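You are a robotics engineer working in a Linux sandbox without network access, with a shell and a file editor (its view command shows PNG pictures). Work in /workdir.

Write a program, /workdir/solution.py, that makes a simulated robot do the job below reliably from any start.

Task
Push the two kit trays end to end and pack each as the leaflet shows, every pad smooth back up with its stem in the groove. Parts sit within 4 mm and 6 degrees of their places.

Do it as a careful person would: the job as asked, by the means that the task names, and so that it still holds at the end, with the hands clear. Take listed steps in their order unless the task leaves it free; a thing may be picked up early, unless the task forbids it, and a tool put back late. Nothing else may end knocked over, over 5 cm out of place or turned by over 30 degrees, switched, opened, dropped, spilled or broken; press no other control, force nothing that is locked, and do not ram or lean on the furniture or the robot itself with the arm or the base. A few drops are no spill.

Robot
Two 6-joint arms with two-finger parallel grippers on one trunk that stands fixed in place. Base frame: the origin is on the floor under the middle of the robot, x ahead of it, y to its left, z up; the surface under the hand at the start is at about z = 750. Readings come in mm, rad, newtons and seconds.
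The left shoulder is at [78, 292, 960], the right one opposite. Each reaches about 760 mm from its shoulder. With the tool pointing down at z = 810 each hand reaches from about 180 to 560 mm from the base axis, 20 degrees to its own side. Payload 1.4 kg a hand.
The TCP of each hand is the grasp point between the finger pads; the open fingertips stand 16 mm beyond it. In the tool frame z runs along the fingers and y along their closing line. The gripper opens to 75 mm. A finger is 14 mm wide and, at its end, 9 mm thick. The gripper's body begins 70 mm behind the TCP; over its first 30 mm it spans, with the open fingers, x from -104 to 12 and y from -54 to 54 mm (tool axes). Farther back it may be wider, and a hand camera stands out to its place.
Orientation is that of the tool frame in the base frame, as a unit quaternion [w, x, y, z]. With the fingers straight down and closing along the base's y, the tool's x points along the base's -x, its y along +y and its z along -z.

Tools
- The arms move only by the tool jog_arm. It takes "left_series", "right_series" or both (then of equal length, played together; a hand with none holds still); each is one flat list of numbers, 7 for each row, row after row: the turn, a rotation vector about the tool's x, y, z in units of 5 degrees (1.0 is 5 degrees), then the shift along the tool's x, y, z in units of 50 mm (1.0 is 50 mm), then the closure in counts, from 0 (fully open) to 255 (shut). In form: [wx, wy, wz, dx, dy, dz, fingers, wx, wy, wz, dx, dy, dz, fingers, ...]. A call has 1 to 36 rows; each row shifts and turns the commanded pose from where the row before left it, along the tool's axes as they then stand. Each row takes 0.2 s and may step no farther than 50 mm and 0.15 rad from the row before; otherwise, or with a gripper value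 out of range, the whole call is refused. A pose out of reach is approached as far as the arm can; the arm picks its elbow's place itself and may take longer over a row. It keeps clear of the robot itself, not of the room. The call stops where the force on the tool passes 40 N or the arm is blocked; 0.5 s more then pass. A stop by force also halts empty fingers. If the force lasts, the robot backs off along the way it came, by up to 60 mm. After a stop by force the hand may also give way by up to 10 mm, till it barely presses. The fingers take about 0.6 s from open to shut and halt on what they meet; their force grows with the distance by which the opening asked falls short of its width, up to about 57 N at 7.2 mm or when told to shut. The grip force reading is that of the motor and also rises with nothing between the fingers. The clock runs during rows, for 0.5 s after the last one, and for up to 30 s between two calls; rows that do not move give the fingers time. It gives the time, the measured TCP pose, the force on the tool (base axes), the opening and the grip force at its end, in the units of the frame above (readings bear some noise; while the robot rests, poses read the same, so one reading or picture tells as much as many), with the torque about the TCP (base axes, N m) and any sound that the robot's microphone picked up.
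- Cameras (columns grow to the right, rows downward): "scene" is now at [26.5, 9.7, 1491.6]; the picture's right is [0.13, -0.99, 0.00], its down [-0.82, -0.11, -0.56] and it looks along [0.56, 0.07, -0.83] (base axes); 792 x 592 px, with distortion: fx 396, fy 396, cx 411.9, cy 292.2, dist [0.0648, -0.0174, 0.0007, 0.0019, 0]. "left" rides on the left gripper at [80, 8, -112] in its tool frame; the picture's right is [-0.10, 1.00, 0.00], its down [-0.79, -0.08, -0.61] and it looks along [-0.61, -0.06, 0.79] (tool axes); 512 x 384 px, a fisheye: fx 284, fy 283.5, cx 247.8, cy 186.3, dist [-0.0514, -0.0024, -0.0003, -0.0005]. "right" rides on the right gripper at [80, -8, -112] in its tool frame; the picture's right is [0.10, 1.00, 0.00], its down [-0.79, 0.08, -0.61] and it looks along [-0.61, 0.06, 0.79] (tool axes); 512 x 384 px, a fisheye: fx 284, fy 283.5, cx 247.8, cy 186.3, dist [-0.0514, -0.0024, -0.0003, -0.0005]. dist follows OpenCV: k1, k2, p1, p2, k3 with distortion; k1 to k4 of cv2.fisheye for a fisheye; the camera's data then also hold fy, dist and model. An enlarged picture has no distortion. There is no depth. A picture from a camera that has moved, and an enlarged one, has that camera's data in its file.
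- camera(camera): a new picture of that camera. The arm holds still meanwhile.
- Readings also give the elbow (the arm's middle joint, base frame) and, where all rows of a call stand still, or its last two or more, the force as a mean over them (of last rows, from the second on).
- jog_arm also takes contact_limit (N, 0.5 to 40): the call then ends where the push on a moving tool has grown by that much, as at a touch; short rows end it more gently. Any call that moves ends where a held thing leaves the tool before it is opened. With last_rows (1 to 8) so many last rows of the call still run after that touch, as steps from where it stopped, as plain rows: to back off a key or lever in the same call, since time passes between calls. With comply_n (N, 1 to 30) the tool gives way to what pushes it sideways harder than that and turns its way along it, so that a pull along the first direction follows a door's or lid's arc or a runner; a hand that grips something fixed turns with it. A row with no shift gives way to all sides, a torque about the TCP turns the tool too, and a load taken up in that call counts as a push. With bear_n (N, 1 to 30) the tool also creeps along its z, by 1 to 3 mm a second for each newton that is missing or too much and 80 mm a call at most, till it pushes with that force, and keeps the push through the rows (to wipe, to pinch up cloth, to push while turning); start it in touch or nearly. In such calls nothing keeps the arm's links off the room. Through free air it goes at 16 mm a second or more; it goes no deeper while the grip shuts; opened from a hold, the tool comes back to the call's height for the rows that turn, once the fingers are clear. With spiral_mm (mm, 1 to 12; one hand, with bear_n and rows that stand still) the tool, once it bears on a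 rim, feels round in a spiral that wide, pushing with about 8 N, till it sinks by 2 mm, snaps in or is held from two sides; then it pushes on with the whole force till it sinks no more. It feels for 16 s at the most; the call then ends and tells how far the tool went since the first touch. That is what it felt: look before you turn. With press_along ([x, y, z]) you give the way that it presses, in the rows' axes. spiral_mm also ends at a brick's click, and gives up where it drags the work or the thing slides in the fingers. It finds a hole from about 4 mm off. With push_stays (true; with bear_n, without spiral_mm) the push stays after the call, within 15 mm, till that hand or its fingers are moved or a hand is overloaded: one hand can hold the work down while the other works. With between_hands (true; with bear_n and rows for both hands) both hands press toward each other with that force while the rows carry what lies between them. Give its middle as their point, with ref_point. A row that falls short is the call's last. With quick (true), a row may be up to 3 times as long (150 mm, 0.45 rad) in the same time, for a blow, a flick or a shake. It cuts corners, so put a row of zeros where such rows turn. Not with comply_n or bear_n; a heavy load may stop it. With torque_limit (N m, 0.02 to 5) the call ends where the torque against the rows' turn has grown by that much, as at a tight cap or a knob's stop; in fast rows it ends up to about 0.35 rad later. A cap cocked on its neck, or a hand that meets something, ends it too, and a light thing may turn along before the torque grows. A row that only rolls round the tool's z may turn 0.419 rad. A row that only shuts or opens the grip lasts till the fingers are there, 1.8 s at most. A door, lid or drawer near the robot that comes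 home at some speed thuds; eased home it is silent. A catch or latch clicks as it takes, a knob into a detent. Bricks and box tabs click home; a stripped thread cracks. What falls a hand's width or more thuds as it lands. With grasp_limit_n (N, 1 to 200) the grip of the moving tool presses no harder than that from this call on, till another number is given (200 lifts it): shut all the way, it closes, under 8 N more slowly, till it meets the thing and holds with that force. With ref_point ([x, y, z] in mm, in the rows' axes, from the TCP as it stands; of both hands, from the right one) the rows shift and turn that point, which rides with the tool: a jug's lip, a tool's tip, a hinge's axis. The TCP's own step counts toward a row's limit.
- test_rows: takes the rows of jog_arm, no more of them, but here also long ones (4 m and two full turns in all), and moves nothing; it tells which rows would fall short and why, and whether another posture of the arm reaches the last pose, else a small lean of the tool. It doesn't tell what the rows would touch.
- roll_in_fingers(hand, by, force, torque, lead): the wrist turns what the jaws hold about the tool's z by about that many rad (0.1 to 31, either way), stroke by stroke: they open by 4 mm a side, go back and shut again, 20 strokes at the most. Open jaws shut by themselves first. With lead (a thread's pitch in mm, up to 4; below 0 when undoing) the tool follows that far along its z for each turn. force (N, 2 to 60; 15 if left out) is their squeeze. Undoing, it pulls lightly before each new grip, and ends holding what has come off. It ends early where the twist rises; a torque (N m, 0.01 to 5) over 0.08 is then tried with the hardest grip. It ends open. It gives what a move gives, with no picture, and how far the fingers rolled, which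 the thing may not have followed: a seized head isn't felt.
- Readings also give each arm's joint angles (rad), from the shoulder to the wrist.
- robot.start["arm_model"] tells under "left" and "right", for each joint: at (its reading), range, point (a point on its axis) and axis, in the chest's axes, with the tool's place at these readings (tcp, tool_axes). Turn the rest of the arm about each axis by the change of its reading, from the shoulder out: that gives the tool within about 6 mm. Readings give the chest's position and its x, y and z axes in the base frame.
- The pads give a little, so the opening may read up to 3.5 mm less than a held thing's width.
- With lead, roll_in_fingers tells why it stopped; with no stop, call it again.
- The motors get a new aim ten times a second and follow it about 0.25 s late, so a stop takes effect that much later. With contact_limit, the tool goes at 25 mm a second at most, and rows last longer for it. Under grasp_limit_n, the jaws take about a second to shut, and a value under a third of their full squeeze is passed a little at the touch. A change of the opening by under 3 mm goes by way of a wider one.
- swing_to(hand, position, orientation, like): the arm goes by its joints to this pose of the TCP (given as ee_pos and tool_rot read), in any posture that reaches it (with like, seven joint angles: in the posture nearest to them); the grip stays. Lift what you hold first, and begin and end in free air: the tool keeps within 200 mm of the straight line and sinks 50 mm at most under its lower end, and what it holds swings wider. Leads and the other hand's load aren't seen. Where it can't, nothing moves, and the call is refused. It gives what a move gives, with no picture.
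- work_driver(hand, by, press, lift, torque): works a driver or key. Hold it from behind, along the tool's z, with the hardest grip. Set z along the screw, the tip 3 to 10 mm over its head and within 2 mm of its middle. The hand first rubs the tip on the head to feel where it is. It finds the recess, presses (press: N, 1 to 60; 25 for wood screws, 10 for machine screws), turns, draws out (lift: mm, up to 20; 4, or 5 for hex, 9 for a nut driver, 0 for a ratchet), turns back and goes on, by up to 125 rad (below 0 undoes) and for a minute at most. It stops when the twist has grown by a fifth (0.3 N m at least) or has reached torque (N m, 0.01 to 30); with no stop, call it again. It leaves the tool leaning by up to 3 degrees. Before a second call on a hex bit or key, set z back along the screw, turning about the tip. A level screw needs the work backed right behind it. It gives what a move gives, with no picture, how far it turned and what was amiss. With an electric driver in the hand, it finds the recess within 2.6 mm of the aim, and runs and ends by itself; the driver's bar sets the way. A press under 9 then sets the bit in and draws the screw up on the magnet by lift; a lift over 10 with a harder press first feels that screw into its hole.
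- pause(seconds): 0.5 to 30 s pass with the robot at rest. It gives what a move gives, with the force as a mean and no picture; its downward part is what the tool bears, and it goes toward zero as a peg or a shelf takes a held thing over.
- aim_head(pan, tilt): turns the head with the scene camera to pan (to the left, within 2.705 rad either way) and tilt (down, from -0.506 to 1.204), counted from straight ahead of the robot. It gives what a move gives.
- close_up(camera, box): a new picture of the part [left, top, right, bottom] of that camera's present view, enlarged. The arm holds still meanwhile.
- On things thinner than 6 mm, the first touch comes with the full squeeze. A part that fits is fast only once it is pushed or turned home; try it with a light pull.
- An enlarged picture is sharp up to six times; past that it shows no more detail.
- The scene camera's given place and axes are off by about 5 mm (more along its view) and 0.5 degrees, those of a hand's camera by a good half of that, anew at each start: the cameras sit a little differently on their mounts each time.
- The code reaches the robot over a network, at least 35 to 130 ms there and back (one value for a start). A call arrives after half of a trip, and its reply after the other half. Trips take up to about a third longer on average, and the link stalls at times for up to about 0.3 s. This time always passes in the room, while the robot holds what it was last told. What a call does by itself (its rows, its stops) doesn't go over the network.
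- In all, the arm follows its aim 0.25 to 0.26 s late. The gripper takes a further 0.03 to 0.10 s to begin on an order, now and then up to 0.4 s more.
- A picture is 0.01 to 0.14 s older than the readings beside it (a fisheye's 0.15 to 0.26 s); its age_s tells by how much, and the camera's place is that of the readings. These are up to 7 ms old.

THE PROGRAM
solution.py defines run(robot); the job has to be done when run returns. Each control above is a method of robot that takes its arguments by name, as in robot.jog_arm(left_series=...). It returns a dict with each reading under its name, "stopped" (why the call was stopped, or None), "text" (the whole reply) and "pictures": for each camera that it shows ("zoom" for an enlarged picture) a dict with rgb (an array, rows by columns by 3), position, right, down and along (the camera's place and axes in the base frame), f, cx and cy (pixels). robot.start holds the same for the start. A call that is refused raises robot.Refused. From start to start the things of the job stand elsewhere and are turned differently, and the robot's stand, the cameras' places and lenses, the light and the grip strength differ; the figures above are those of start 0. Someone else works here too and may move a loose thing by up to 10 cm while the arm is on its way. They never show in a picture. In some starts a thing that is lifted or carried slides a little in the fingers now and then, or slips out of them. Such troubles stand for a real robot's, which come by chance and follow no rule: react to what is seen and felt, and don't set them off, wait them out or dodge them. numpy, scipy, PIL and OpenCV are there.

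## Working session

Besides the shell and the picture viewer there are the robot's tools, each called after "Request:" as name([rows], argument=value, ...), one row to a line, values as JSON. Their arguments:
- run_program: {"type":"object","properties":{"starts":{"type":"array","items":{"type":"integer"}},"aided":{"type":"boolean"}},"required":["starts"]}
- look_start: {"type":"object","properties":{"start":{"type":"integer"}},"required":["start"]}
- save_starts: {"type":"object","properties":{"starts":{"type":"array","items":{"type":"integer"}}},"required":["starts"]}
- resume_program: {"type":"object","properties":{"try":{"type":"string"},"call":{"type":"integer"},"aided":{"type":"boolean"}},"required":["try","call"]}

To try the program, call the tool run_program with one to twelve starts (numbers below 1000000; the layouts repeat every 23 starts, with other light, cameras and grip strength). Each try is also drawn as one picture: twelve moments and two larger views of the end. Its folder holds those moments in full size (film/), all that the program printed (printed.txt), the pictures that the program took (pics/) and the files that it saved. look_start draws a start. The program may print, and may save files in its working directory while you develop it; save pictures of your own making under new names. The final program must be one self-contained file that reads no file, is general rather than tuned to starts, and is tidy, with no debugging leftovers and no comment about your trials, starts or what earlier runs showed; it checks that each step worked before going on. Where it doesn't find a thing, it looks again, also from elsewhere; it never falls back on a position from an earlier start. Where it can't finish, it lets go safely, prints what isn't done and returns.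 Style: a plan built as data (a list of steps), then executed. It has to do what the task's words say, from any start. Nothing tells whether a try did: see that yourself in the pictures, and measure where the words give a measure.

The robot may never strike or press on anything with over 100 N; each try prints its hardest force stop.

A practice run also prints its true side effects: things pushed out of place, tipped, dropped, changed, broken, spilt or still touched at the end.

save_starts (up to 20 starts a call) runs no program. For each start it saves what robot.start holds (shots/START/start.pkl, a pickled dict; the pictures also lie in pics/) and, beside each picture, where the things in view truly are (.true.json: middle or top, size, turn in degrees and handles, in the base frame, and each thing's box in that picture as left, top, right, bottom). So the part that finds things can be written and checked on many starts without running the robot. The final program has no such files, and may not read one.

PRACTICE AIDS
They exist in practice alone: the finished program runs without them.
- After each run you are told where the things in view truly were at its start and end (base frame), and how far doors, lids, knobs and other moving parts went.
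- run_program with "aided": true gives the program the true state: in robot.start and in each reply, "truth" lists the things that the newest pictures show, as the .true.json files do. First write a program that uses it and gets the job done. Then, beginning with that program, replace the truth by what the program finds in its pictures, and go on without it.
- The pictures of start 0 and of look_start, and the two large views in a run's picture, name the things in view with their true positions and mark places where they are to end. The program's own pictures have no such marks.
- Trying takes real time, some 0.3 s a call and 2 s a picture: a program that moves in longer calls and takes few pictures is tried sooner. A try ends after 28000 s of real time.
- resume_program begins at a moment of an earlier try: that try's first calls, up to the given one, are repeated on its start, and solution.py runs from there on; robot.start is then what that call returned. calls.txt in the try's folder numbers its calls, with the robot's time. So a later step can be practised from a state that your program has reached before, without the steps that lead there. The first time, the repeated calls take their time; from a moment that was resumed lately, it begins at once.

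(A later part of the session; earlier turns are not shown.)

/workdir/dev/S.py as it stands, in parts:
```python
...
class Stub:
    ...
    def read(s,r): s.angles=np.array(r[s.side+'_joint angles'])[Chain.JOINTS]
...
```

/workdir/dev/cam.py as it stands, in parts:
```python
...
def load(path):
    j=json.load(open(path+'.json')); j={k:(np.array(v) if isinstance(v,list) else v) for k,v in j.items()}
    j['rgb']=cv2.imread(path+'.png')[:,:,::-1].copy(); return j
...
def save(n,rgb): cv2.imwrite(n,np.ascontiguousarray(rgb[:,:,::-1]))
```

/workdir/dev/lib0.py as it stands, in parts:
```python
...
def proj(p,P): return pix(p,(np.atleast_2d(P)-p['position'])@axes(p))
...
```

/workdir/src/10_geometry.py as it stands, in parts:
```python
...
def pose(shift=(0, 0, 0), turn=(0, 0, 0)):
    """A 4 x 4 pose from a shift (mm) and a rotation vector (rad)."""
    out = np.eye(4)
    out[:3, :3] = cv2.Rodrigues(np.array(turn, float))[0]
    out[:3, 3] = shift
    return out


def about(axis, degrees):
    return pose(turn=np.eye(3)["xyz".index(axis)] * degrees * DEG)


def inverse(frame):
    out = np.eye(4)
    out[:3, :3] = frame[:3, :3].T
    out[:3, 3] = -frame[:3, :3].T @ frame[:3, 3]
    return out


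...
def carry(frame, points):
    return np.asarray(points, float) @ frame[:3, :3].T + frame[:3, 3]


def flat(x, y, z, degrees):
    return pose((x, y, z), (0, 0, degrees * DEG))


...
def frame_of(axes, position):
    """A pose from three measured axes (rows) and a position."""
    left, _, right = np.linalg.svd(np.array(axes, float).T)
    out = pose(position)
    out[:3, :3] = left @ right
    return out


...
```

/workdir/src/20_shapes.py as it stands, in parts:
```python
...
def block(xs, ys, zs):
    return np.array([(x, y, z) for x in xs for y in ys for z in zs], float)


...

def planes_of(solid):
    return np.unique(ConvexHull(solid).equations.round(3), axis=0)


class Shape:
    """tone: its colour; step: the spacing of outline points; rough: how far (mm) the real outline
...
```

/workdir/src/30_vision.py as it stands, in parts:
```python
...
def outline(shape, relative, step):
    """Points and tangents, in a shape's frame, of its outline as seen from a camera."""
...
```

View /workdir/v/a.png

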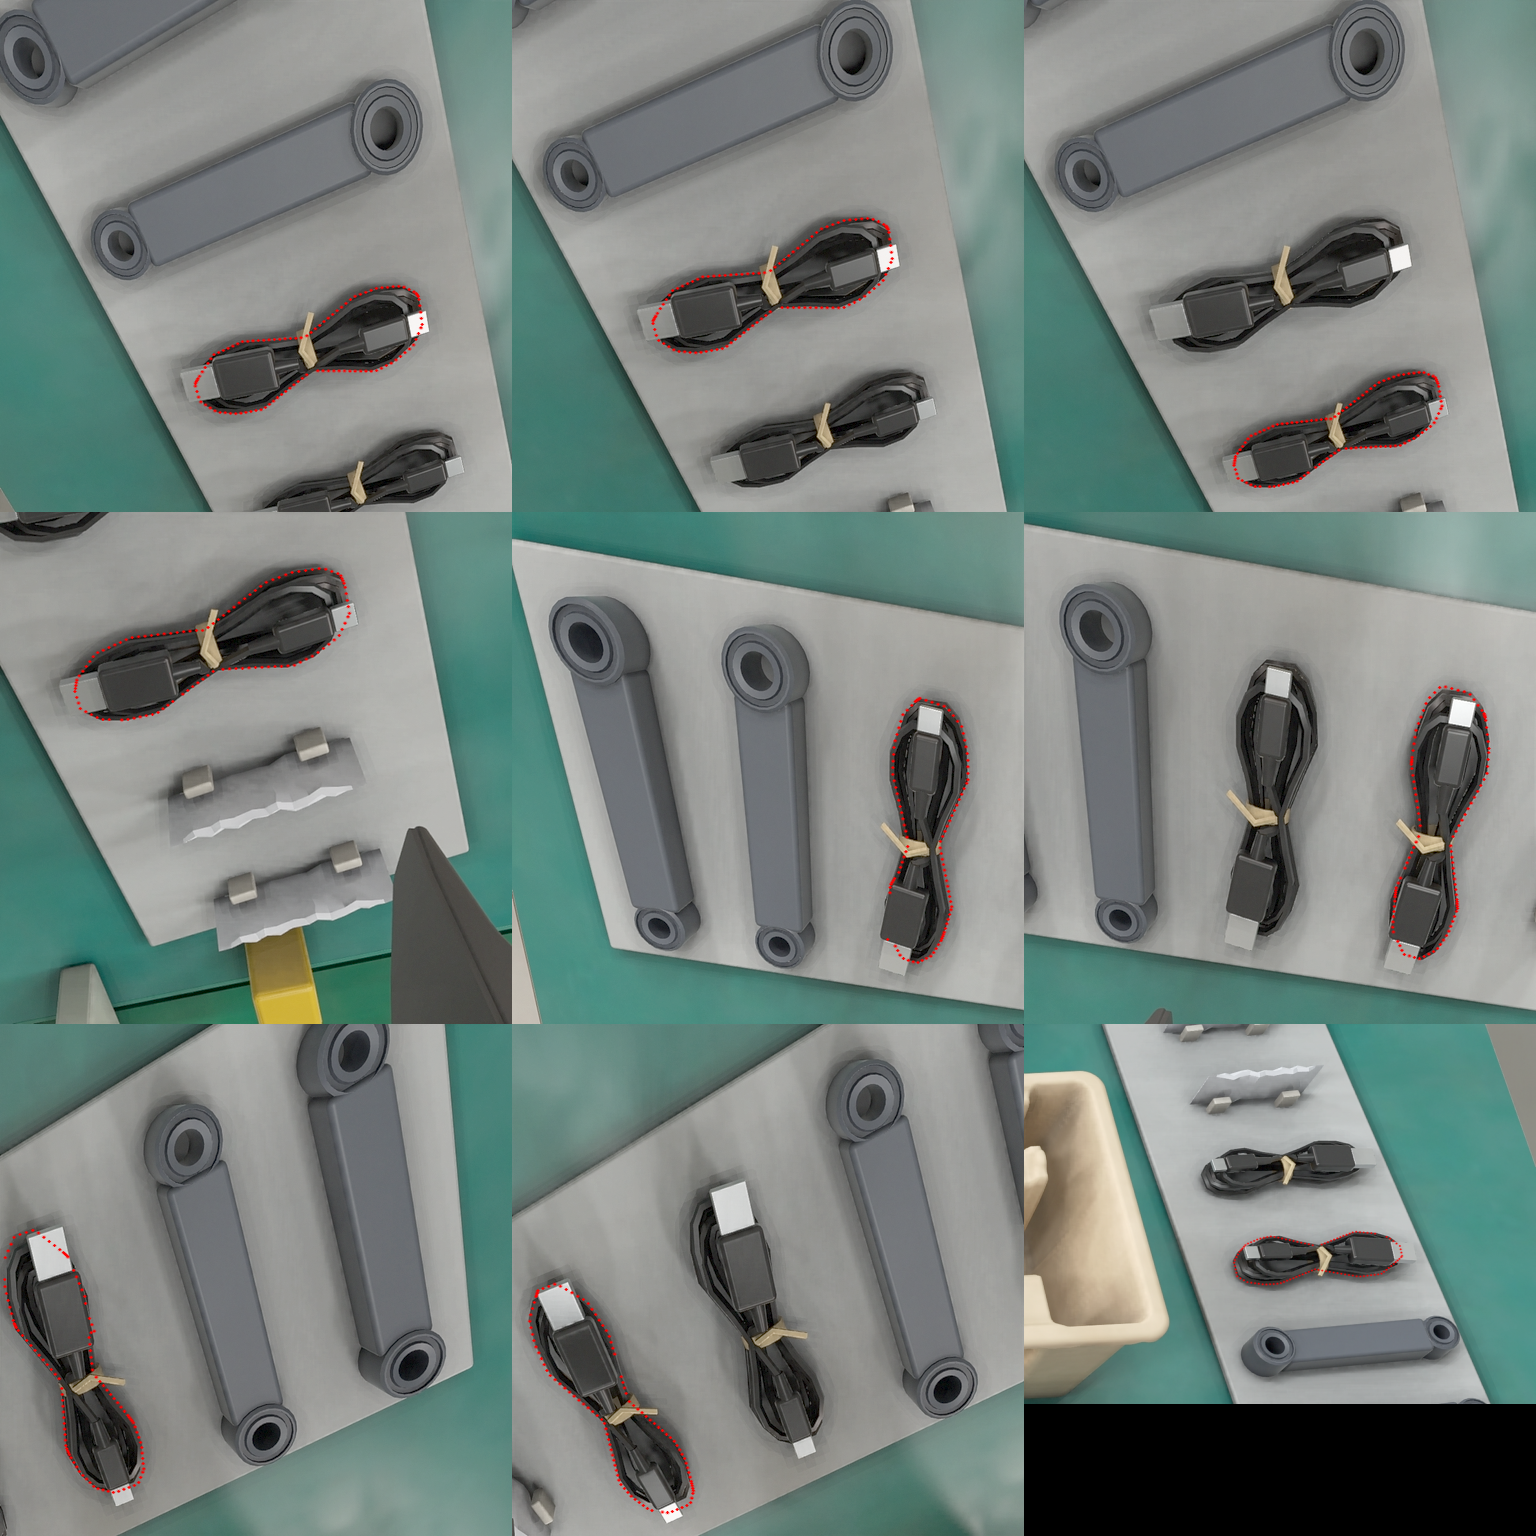

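View /workdir/v/b.png

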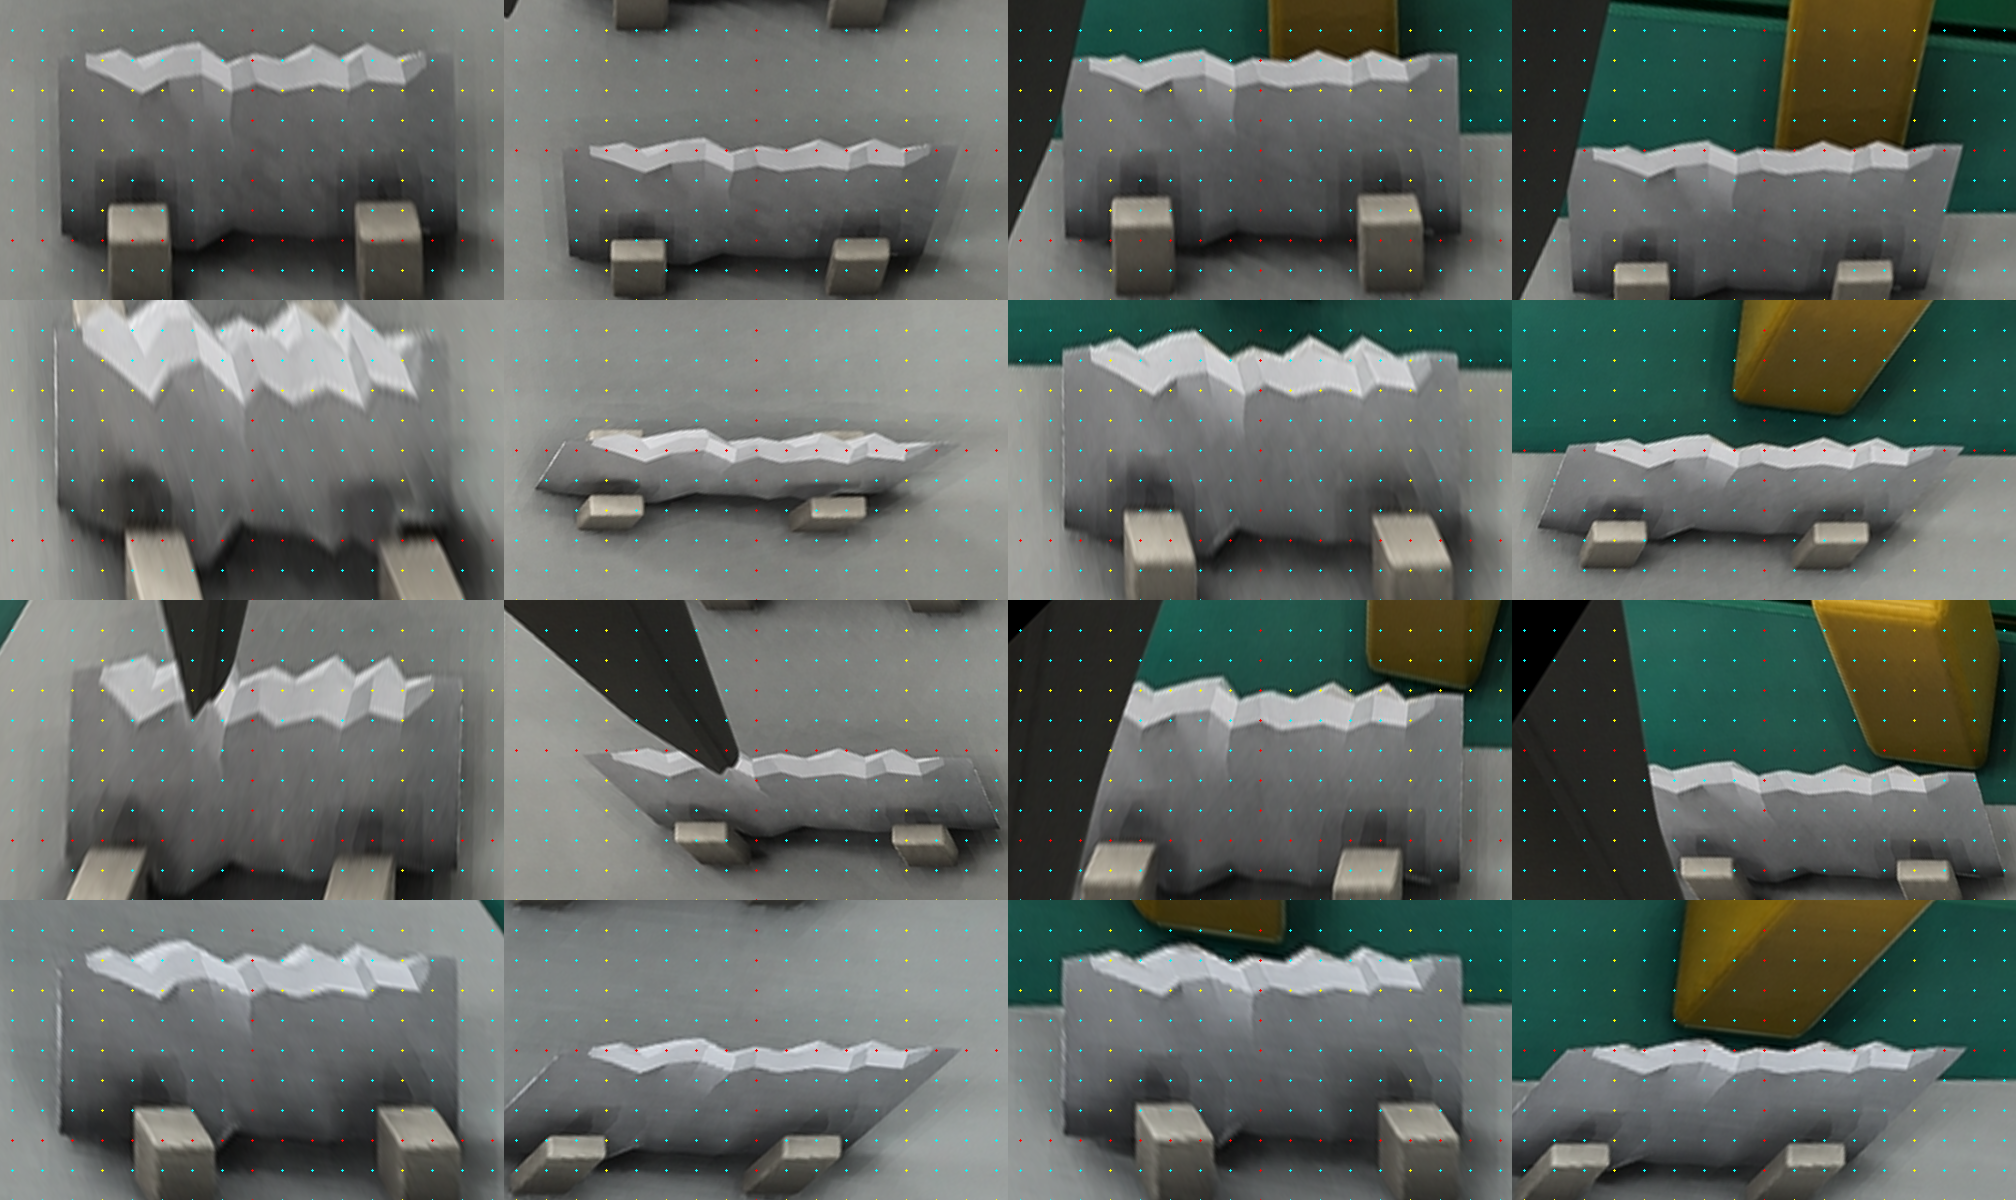

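```bash
cd /workdir/dev && python - <<'E'
from S import *
g=lambda k:load(f'../runs/007_start15/pics/0{k}_zoom')['rgb'][::-1,::-1]
up=lambda im,s:(255*(cv2.resize(im,None,fx=s,fy=s,interpolation=cv2.INTER_CUBIC)/255.)**.65).astype('u1')
save('../v/a.png',up(g(73)[60:400,90:420],4.5))
save('../v/b.png',up(g(75)[50:390,60:420],4.5))
E
```

```text
(no output)
```

View /workdir/v/a.png

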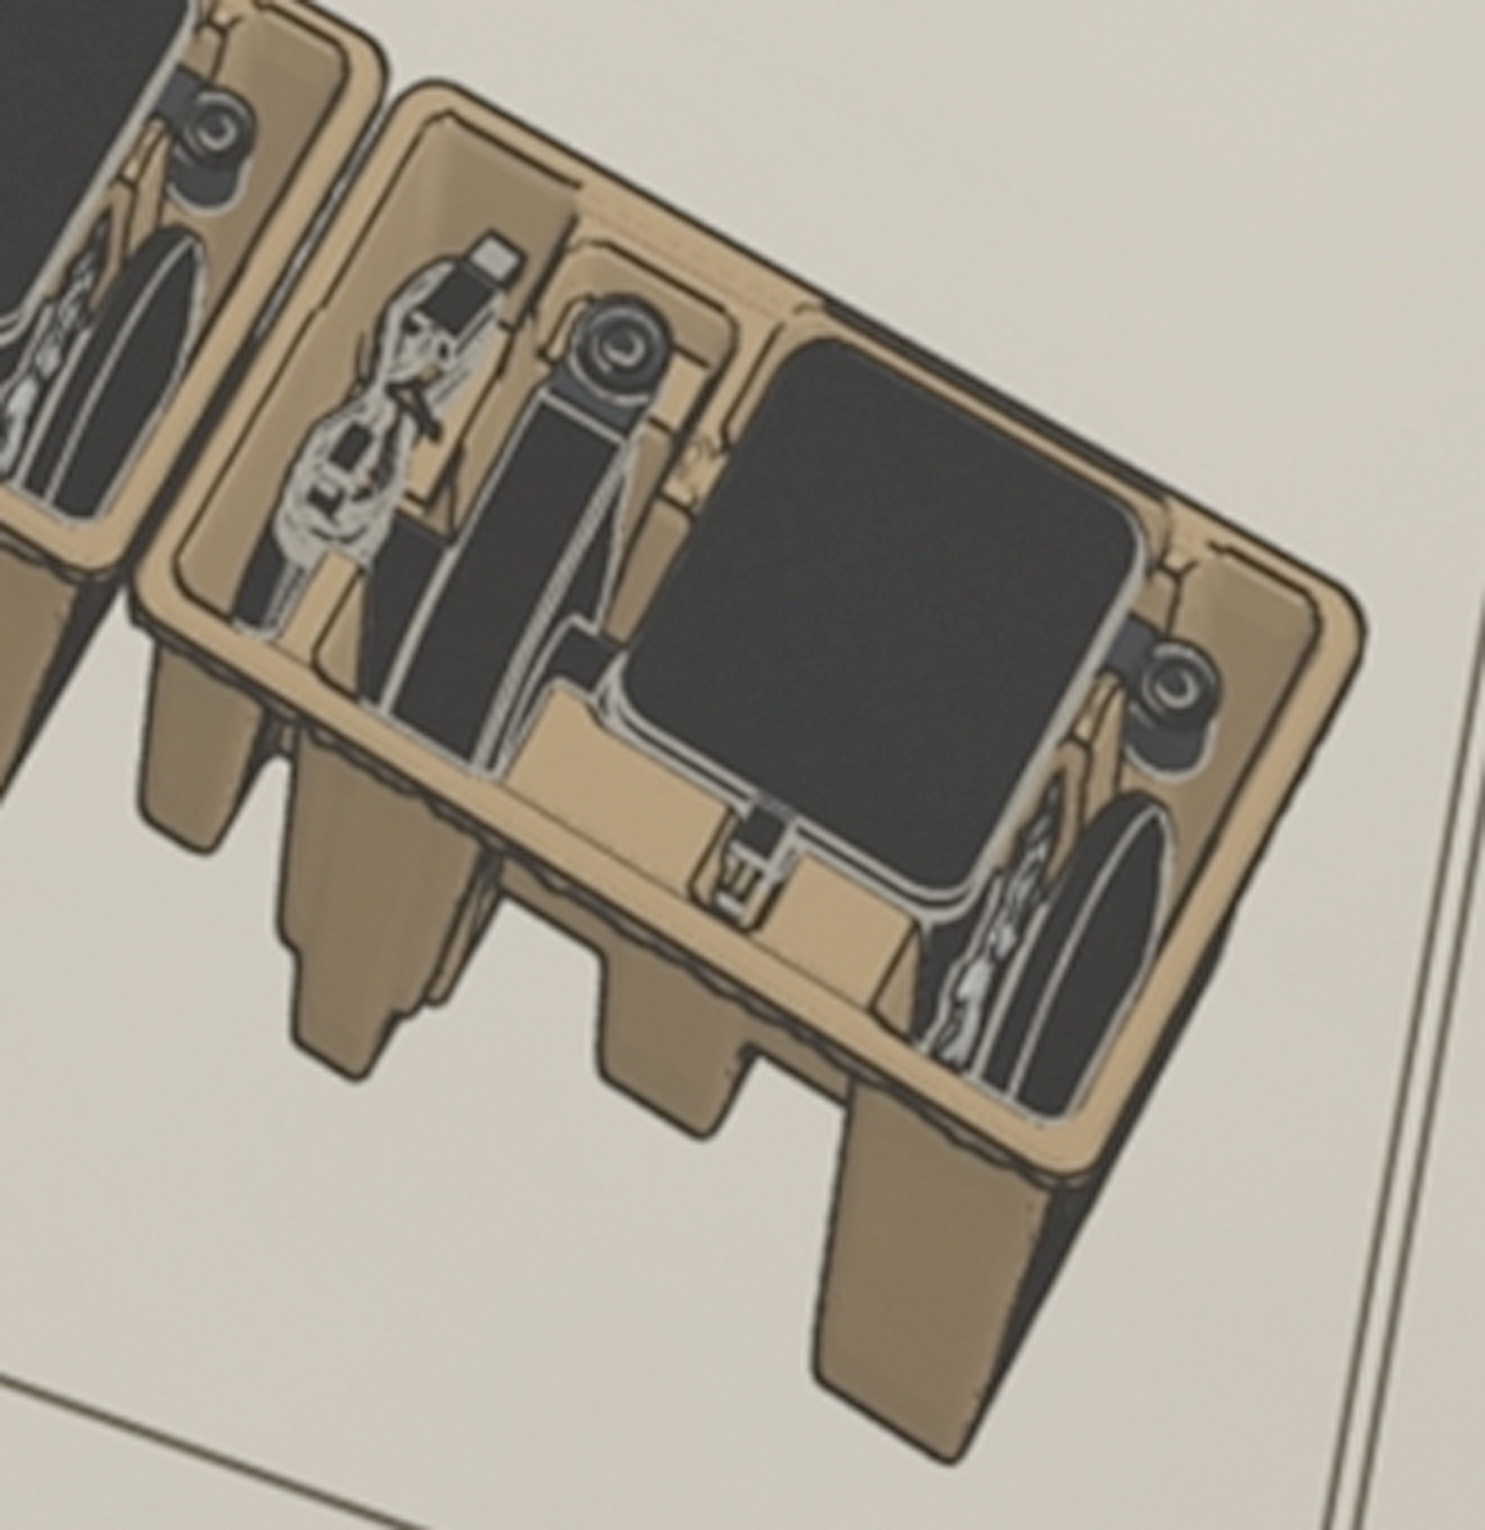

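View /workdir/v/b.png

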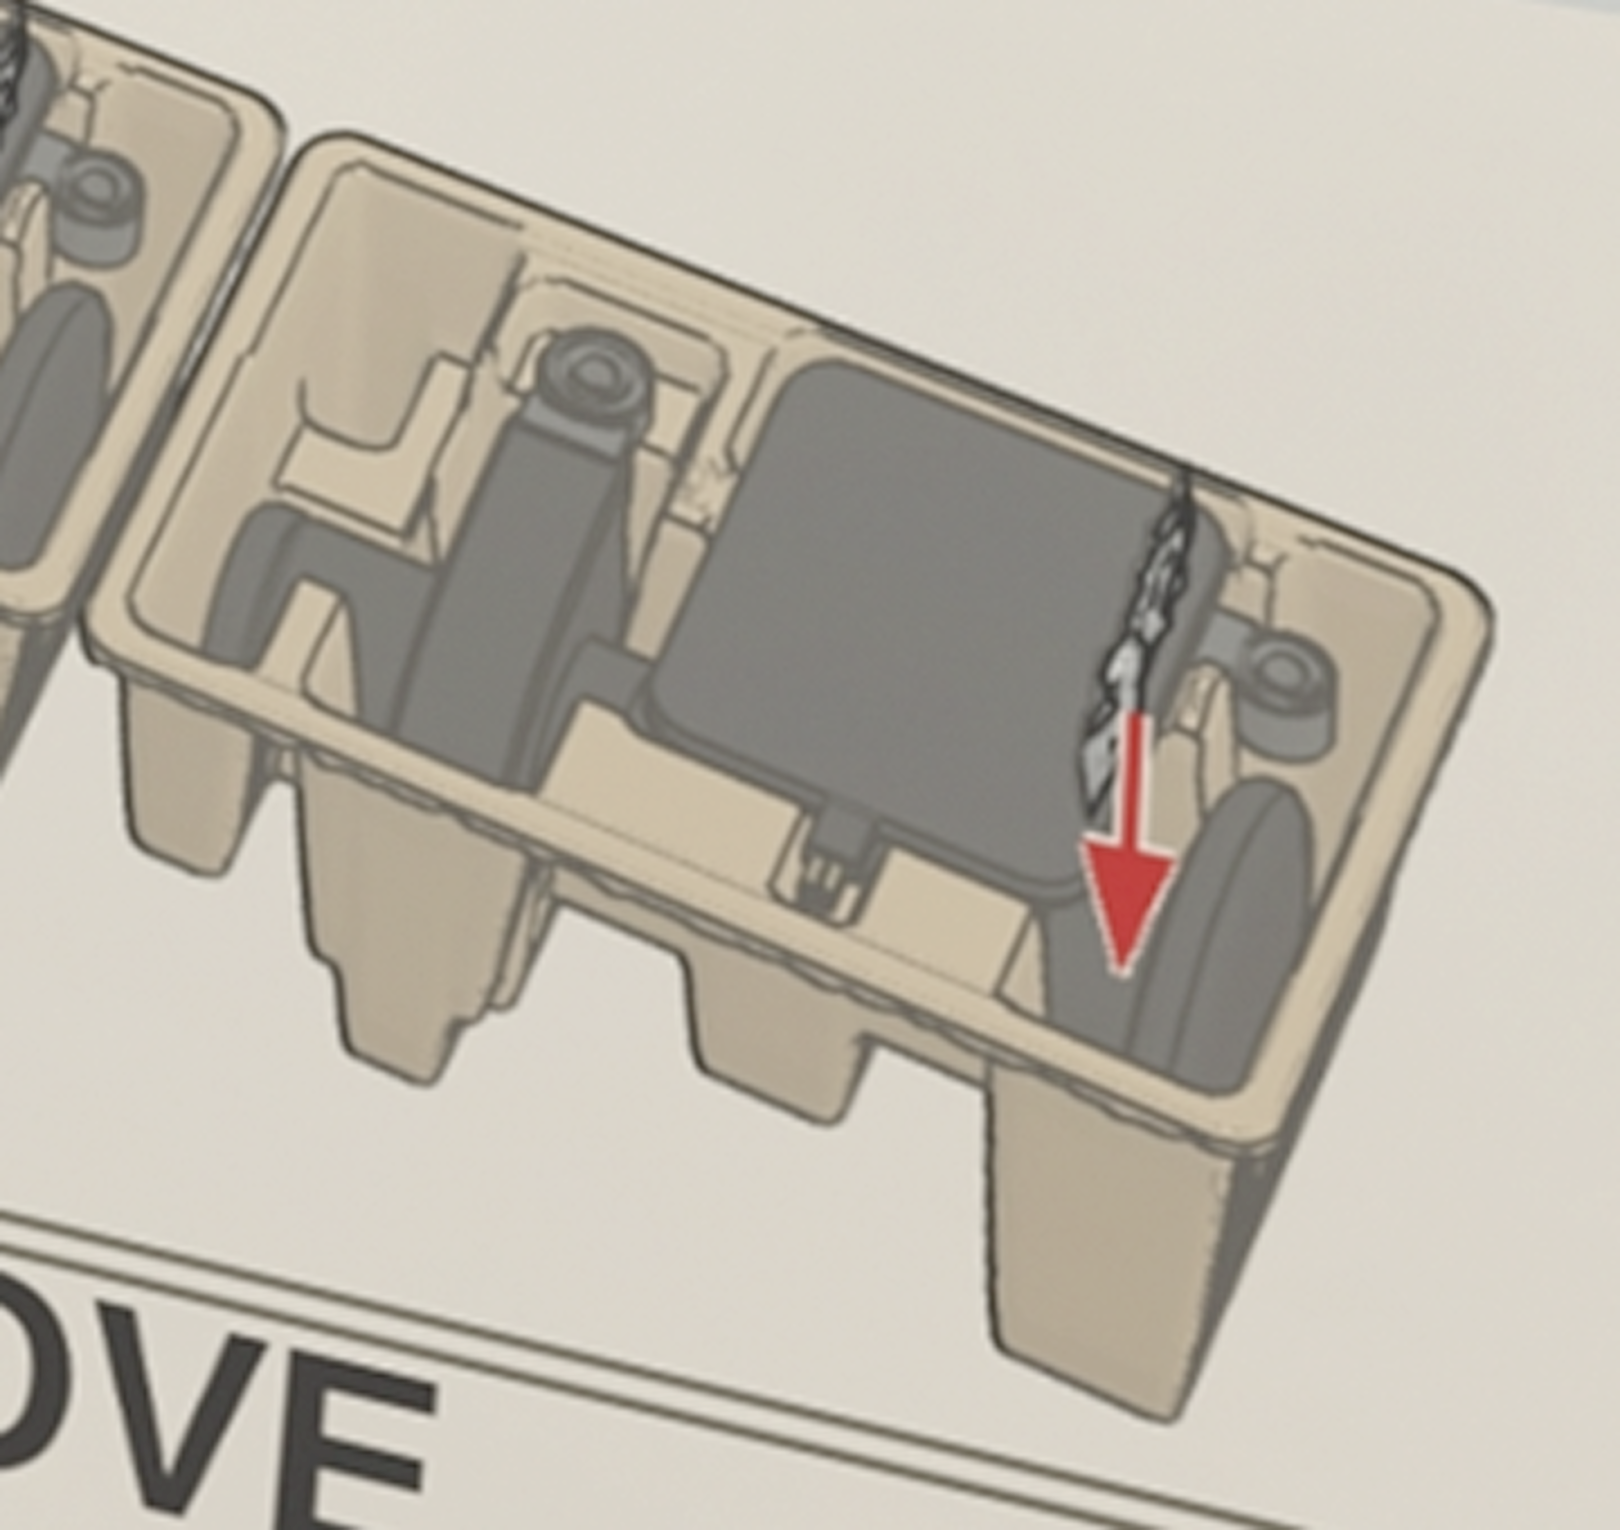

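```bash
cd /workdir && python - <<'E'
s=open('src/20_shapes.py').read()
s=s[:s.index('CABLE = ')]+'''CABLE = Shape([sheet([(-42, -4), (-41, 4.8), (-36, 10.5), (-28, 13.3), (-21, 14.2), (2, 6.4), (2, -3), (-20.4, -9.9),
                      (-29, -9.8), (-37.6, -7.6)], (1.5, 10)),
               sheet([(2, 6.4), (24.6, 13.5), (34.8, 11.7), (41.6, 8.7), (46, 3), (45, -3), (35.8, -8.6), (23.6, -9.2),
                      (2, -3)], (1.5, 10)),
               block((15, 36), (-7.6, 7.6), (8, 16)), block((-36, -19), (0, 7), (8, 14)),
               block((37, 49), (-7, 5), (9, 14.5)), block((-43, -36), (0, 7), (10, 13.5)),
               block((-4, 4), (-10, 7), (2, 15))], "dark", rough=0.4, drawn=4)
CREST = [(-27.5, 0.2, -0.8), (-22.3, 0.7, -2.2), (-18.8, 0, -3.5), (-14, 1.3, -1.7), (-8.6, 2, -1.2), (-4, 0.2, -3),
         (-2, 0.8, -2.6), (0.7, 0.6, -2.2), (4.5, 0.3, -3), (11, 1.7, -2.2), (16, 0.3, -3.2), (20.3, 1.8, -2.5),
         (24.8, 0.2, -2.8), (28.7, 0.8, 0)]
POUCH = Shape([sheet([(x - 0.7, y + 0.8) for x, *ys in pair for y in ys], (29, 29.2)) for pair in zip(CREST, CREST[1:])],
              "grey", step=1.0, rough=0.3, length=40, walls=[block((-33, 33), (-2.5, 2.5), (0, 29))])
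'''
s=s.replace('''def planes_of''','''def sheet(plan, zs):
    return np.array([(x, y, z) for x, y in plan for z in zs], float)


def planes_of''')
open('src/20_shapes.py','w').write(s)
E
cd dev && for k in 71 72 73 74 75 76 77 78 79; do cat ../runs/007_start15/pics/0${k}_zoom.json; echo; done
cat > leaf2.py <<'E'
from S import *
from scipy.optimize import least_squares
from scipy.ndimage import map_coordinates
def ringpts(z=100.5):
    P=[];
    for x in np.linspace(-60,60,25): P+=[(x,117.5,z,0,1),(x,-117.5,z,0,-1)]
    for y in np.linspace(-104,104,40): P+=[(73.5,y,z,1,0),(-73.5,y,z,-1,0)]
    for sx in(-1,1):
        for sy in(-1,1):
            for a in np.linspace(.1,1.47,6): P.append((sx*(63+10.5*np.cos(a)),sy*(107+10.5*np.sin(a)),z,sx*np.cos(a),sy*np.sin(a)))
    return np.array(P)
def H(h,P): q=np.c_[P[:,:2],np.ones(len(P))]@h.T; return q[:,:2]/q[:,2:]
def fitH(im,C,offs=(0,),use=None):
    g=im.astype(float).mean(2); R=ringpts()
    if use is not None: R=R[use(R)]
    h=cv2.getPerspectiveTransform(np.array([(73.5,117.5),(73.5,-117.5),(-73.5,-117.5),(-73.5,117.5)],'f4'),np.array(C,'f4'))
    for reach in(4,3,2,1.5):
        a=H(h,R); n=H(h,R[:,:2]+R[:,3:]*.01)-a; t=H(h,R[:,:2]+R[:,[4,3]]*(1,-1)*.01)-a; nn=t[:,::-1]*(1,-1); nn*=np.sign((nn*n).sum(1))[:,None]; n=nn/np.linalg.norm(nn,axis=1)[:,None]
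        o=np.arange(-reach,reach+.01,.1); X=a[:,None]+o[None,:,None]*n[:,None]; v=map_coordinates(g,[X[...,1],X[...,0]],order=3); tg=a+n*o[v.argmin(1)][:,None]
        r=least_squares(lambda x:((H(np.r_[x,1].reshape(3,3),R)-tg)*n).sum(1),(h/h[2,2]).ravel()[:8],loss='cauchy',f_scale=.3,x_scale=[1,1,100,1,1,100,1e-3,1e-3]); h=np.r_[r.x,1].reshape(3,3)
    print('res',np.median(np.abs(r.fun))); return h
G=lambda k:load(f'/workdir/runs/007_start15/pics/0{k}_zoom')['rgb'][::-1,::-1].copy()
if __name__=='__main__':
    S=6; out=[]
    for k,C in((71,[(107,165),(370,234),(364,428),(91,336)]),(72,[(124,124),(382,196),(362,393),(94,304)])):
        im=G(k); h=fitH(im,C)
        U,V=np.meshgrid(np.arange(125,-125,-1/S),np.arange(80,-80,-1/S)); uv=H(h,np.c_[V.ravel(),U.ravel()]).reshape(*U.shape,2).astype('f4')
        out.append(cv2.remap(im,uv[...,0],uv[...,1],cv2.INTER_CUBIC))
    o=(255*((out[0]/255.+out[1]/255.)/2)**0.6).astype(np.uint8); save('/workdir/v/above_raw.png',o)
    save('/workdir/v/a.png',np.vstack(out))
E
python leaf2.py
```

```text
{"position": [295.8, -115.4, 1158.5], "right": [-0.396, 0.9159, -0.066], "down": [0.0646, 0.0996, 0.9929], "along": [0.916, 0.3889, -0.0986], "f": 1211.5, "cx": 752.6, "cy": 1070.0, "age_s": 0.244}
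{"position": [295.8, -115.4, 1158.5], "right": [-0.396, 0.9159, -0.066], "down": [0.0646, 0.0996, 0.9929], "along": [0.916, 0.3889, -0.0986], "f": 1378.5, "cx": 524.8, "cy": 1135.6, "age_s": 0.248}
{"position": [295.8, -115.4, 1158.5], "right": [-0.396, 0.9159, -0.066], "down": [0.0646, 0.0995, 0.9929], "along": [0.916, 0.3889, -0.0986], "f": 1523.1, "cx": 208.7, "cy": 1161.4, "age_s": 0.228}
{"position": [295.8, -115.4, 1158.5], "right": [-0.396, 0.9159, -0.066], "down": [0.0646, 0.0995, 0.9929], "along": [0.916, 0.3889, -0.0986], "f": 1575.1, "cx": -18.8, "cy": 1065.6, "age_s": 0.241}
{"position": [295.8, -115.4, 1158.5], "right": [-0.396, 0.9159, -0.066], "down": [0.0646, 0.0995, 0.9929], "along": [0.916, 0.3889, -0.0986], "f": 1527.5, "cx": 885.5, "cy": 932.3, "age_s": 0.255}
{"position": [295.8, -115.4, 1158.5], "right": [-0.3959, 0.916, -0.0659], "down": [0.0645, 0.0995, 0.9929], "along": [0.916, 0.3889, -0.0985], "f": 1743.5, "cx": 679.3, "cy": 903.3, "age_s": 0.258}
{"position": [295.8, -115.4, 1158.5], "right": [-0.3959, 0.916, -0.0659], "down": [0.0645, 0.0995, 0.9929], "along": [0.916, 0.3889, -0.0985], "f": 1910.0, "cx": 276.5, "cy": 888.2, "age_s": 0.239}
{"position": [295.8, -115.4, 1158.5], "right": [-0.3959, 0.916, -0.0659], "down": [0.0645, 0.0995, 0.9929], "along": [0.916, 0.3889, -0.0985], "f": 1827.7, "cx": -282.7, "cy": 774.8, "age_s": 0.252}
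{"position": [295.8, -115.4, 1158.5], "right": [-0.3959, 0.916, -0.0659], "down": [0.0645, 0.0995, 0.9929], "along": [0.916, 0.3889, -0.0985], "f": 1430.5, "cx": -312.2, "cy": 995.5, "age_s": 0.256}
res 0.007863091942280766
res 0.012747284077313816
```

View /workdir/v/above_raw.png

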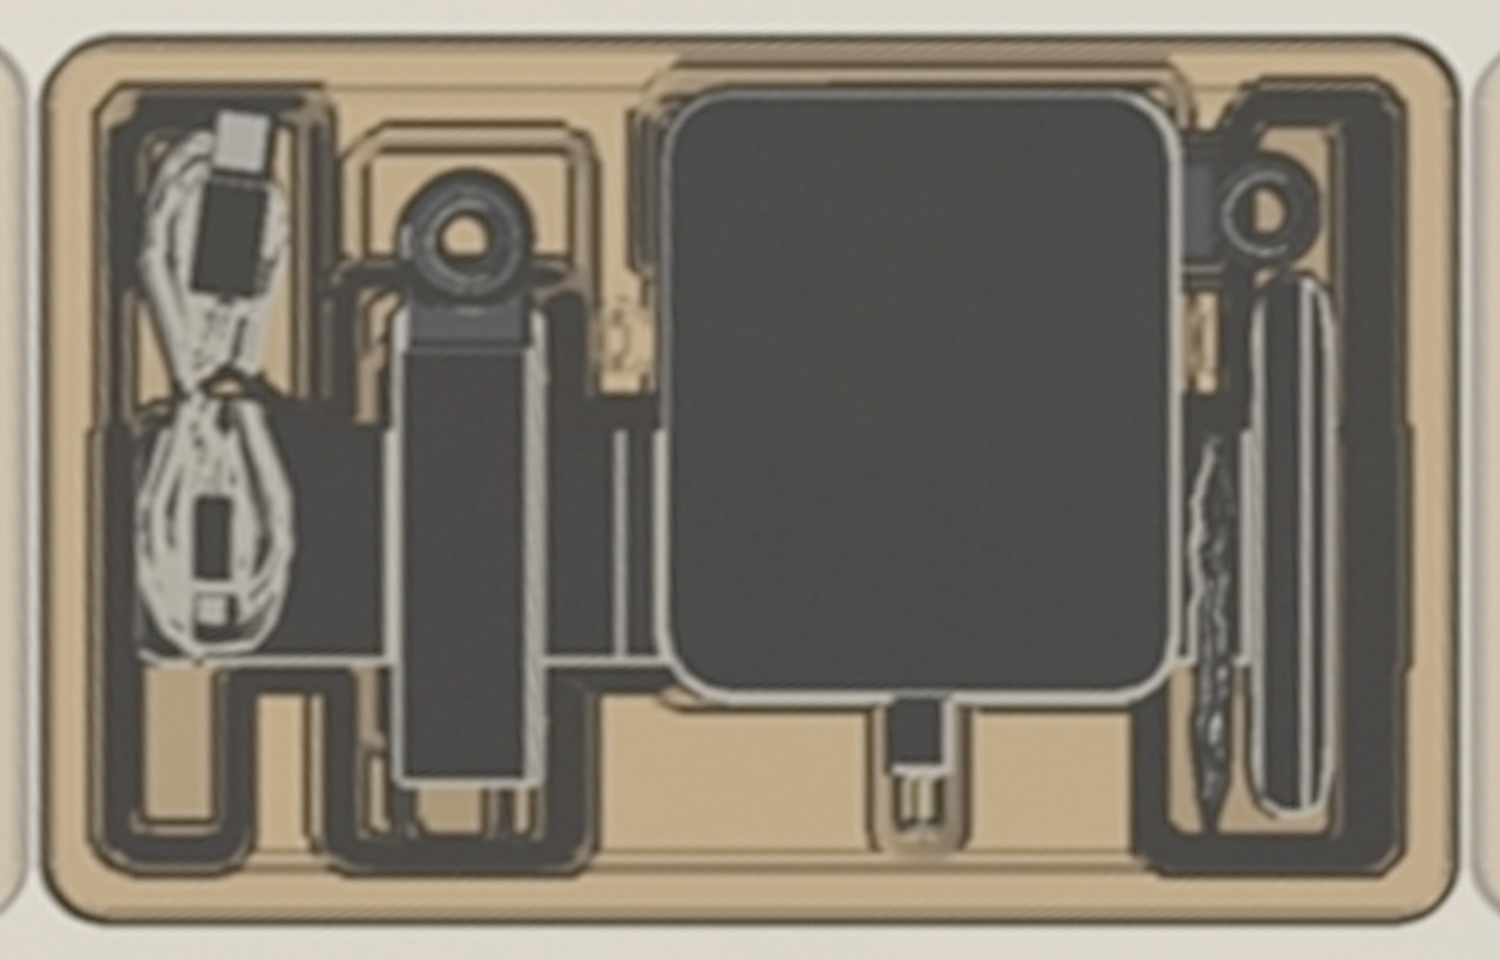

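```bash
cd /workdir/dev && cat > leaf3.py <<'E'
from leaf2 import *
PL={'post':(POST,pose((-10.6,2.3,53.3))@about('y',-3)),
 'link':(LINK,flat(44.7,-39.8,73,0)),
 'pad':(PAD,flat(14.0,-27.8,95,0)),
 'pouch':(POUCH,flat(-26,-77,72,-90)),
 'cable':(CABLE,pose((13,87.5,66))@about('y',0))}
if os.path.exists('places.py'): exec(open('places.py').read())
def overlay(im,proj,eye,gam=1):
    im=np.ascontiguousarray(im)
    for n,(sh,f) in PL.items():
        for s in ([sh]+([Shape([x],'') for x in sh.solids[2:]] if n in('cable','post') else [Shape([block((-33,33),(-.1,.1),(0,30))],'')] if n=='pouch' else [])):
            p,_=outline(s,inverse(eye)@f,1.5)
            for q in proj(carry(f,p)): cv2.circle(im,tuple((q*16).astype(int)),20,(255,0,0) if s is sh else (0,255,255),-1,cv2.LINE_AA,4)
    return im
top=cv2.imread('../v/above_raw.png')[:,:,::-1].copy()
eye=pose((0,0,1e5))@about('x',180)
save('../v/a.png',overlay(top,lambda P:np.c_[(125-P[:,1])*6,(80-P[:,0])*6],eye))
# paper plane from the top view panel
p=load('../runs/007_start15/pics/072_zoom'); K=lambda p:np.array([[-p['f'],0,511-p['cx']],[0,-p['f'],511-p['cy']],[0,0,1]])
h=fitH(G(72),[(124,124),(382,196),(362,393),(94,304)]); M=np.linalg.inv(K(p))@h
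print('aspect',np.linalg.norm(M[:,0])/np.linalg.norm(M[:,1]),'skew',M[:,0]@M[:,1]/np.linalg.norm(M[:,0])/np.linalg.norm(M[:,1]))
def panel(k,C):
    q=load(f'../runs/007_start15/pics/0{k}_zoom'); g=K(q)@M   # paper -> pixels
    hh=fitH(G(k),C,use=lambda R:(R[:,3]>.5)|((R[:,3]>-.5)&(R[:,4]>0)&(R[:,0]>-50))|((R[:,4]<0)&(R[:,0]>20)))
    R=ringpts(); R=R[(R[:,3]>.5)|((R[:,3]>-.5)&(R[:,4]>0)&(R[:,0]>-50))|((R[:,4]<0)&(R[:,0]>20))]
    paper=H(np.linalg.inv(g),H(hh,R)); A=np.linalg.lstsq(np.c_[R[:,:2],np.ones(len(R))],paper,rcond=None)[0].T
    return g,A
g,A=panel(73,[(178,71),(400,191),(332,327),(114,197)])
# refine as a scaled orthographic view with upright z
im=G(73).astype(float).mean(2); R=ringpts(); R=R[(R[:,3]>.5)|((R[:,3]>-.5)&(R[:,4]>0)&(R[:,0]>-50))|((R[:,4]<0)&(R[:,0]>20))]
def cam(x):
    az,el,s=x[:3]; right=np.array([np.sin(az),-np.cos(az),0]); fw=np.array([np.cos(az)*np.cos(el),np.sin(az)*np.cos(el),-np.sin(el)]); up=np.cross(right,fw)
    return lambda P:H(g,np.c_[s*(P@up)+x[3],-s*(P@right)+x[4]]),right,fw,up
x=least_squares(lambda x:(cam(x)[0](R[:,:3])-H(g,np.c_[R[:,:2],np.ones(len(R))]@A.T)).ravel(),[.2,.9,1,0,0]).x
for reach in(4,3,2,1.5):
    pr=cam(x)[0]; a=pr(R[:,:3]); t=pr(R[:,:3]+np.c_[R[:,4],-R[:,3],0*R[:,3]]*.01)-a; n=t[:,::-1]*(1,-1); n/=np.linalg.norm(n,axis=1)[:,None]
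    o=np.arange(-reach,reach+.01,.1); X=a[:,None]+o[None,:,None]*n[:,None]; v=map_coordinates(im,[X[...,1],X[...,0]],order=3); tg=a+n*o[v.argmin(1)][:,None]
    Z=R[:,:3].copy(); Z[:,2]=np.where(R[:,3]>.3,101.8,100.5)
    r=least_squares(lambda x:((cam(x)[0](Z)-tg)*n).sum(1),x,loss='cauchy',f_scale=.3); x=r.x
print(x[:2]/DEG,x[2:],np.median(np.abs(r.fun)))
pr,right,fw,up=cam(x); eye=frame_of([right,-up,fw],-fw*1e5)
S=4.5; im=(255*(cv2.resize(G(73)[60:400,90:420],None,fx=S,fy=S,interpolation=cv2.INTER_CUBIC)/255.)**.65).astype('u1')
PL['tray']=(TRAY,np.eye(4))
im=overlay(im,lambda P:(pr(P)-(90,60)+.5)*S-.5,eye)
c=np.load('cloud.npy'); c=c[c[:,2]<8][::20,:3]+(0,0,1)
for q in (pr(c)-(90,60)+.5)*S: cv2.circle(im,tuple(q.astype(int)),1,(0,0,255),-1)
save('../v/b.png',im)
E
python leaf3.py
```

```text
res 0.012747284077313816
aspect 1.001304816077009 skew 0.0012151654782041113
res 0.10419065679735873
[  4.83 120.75] [  1.15  45.76 281.5 ] 0.689442541035369
```

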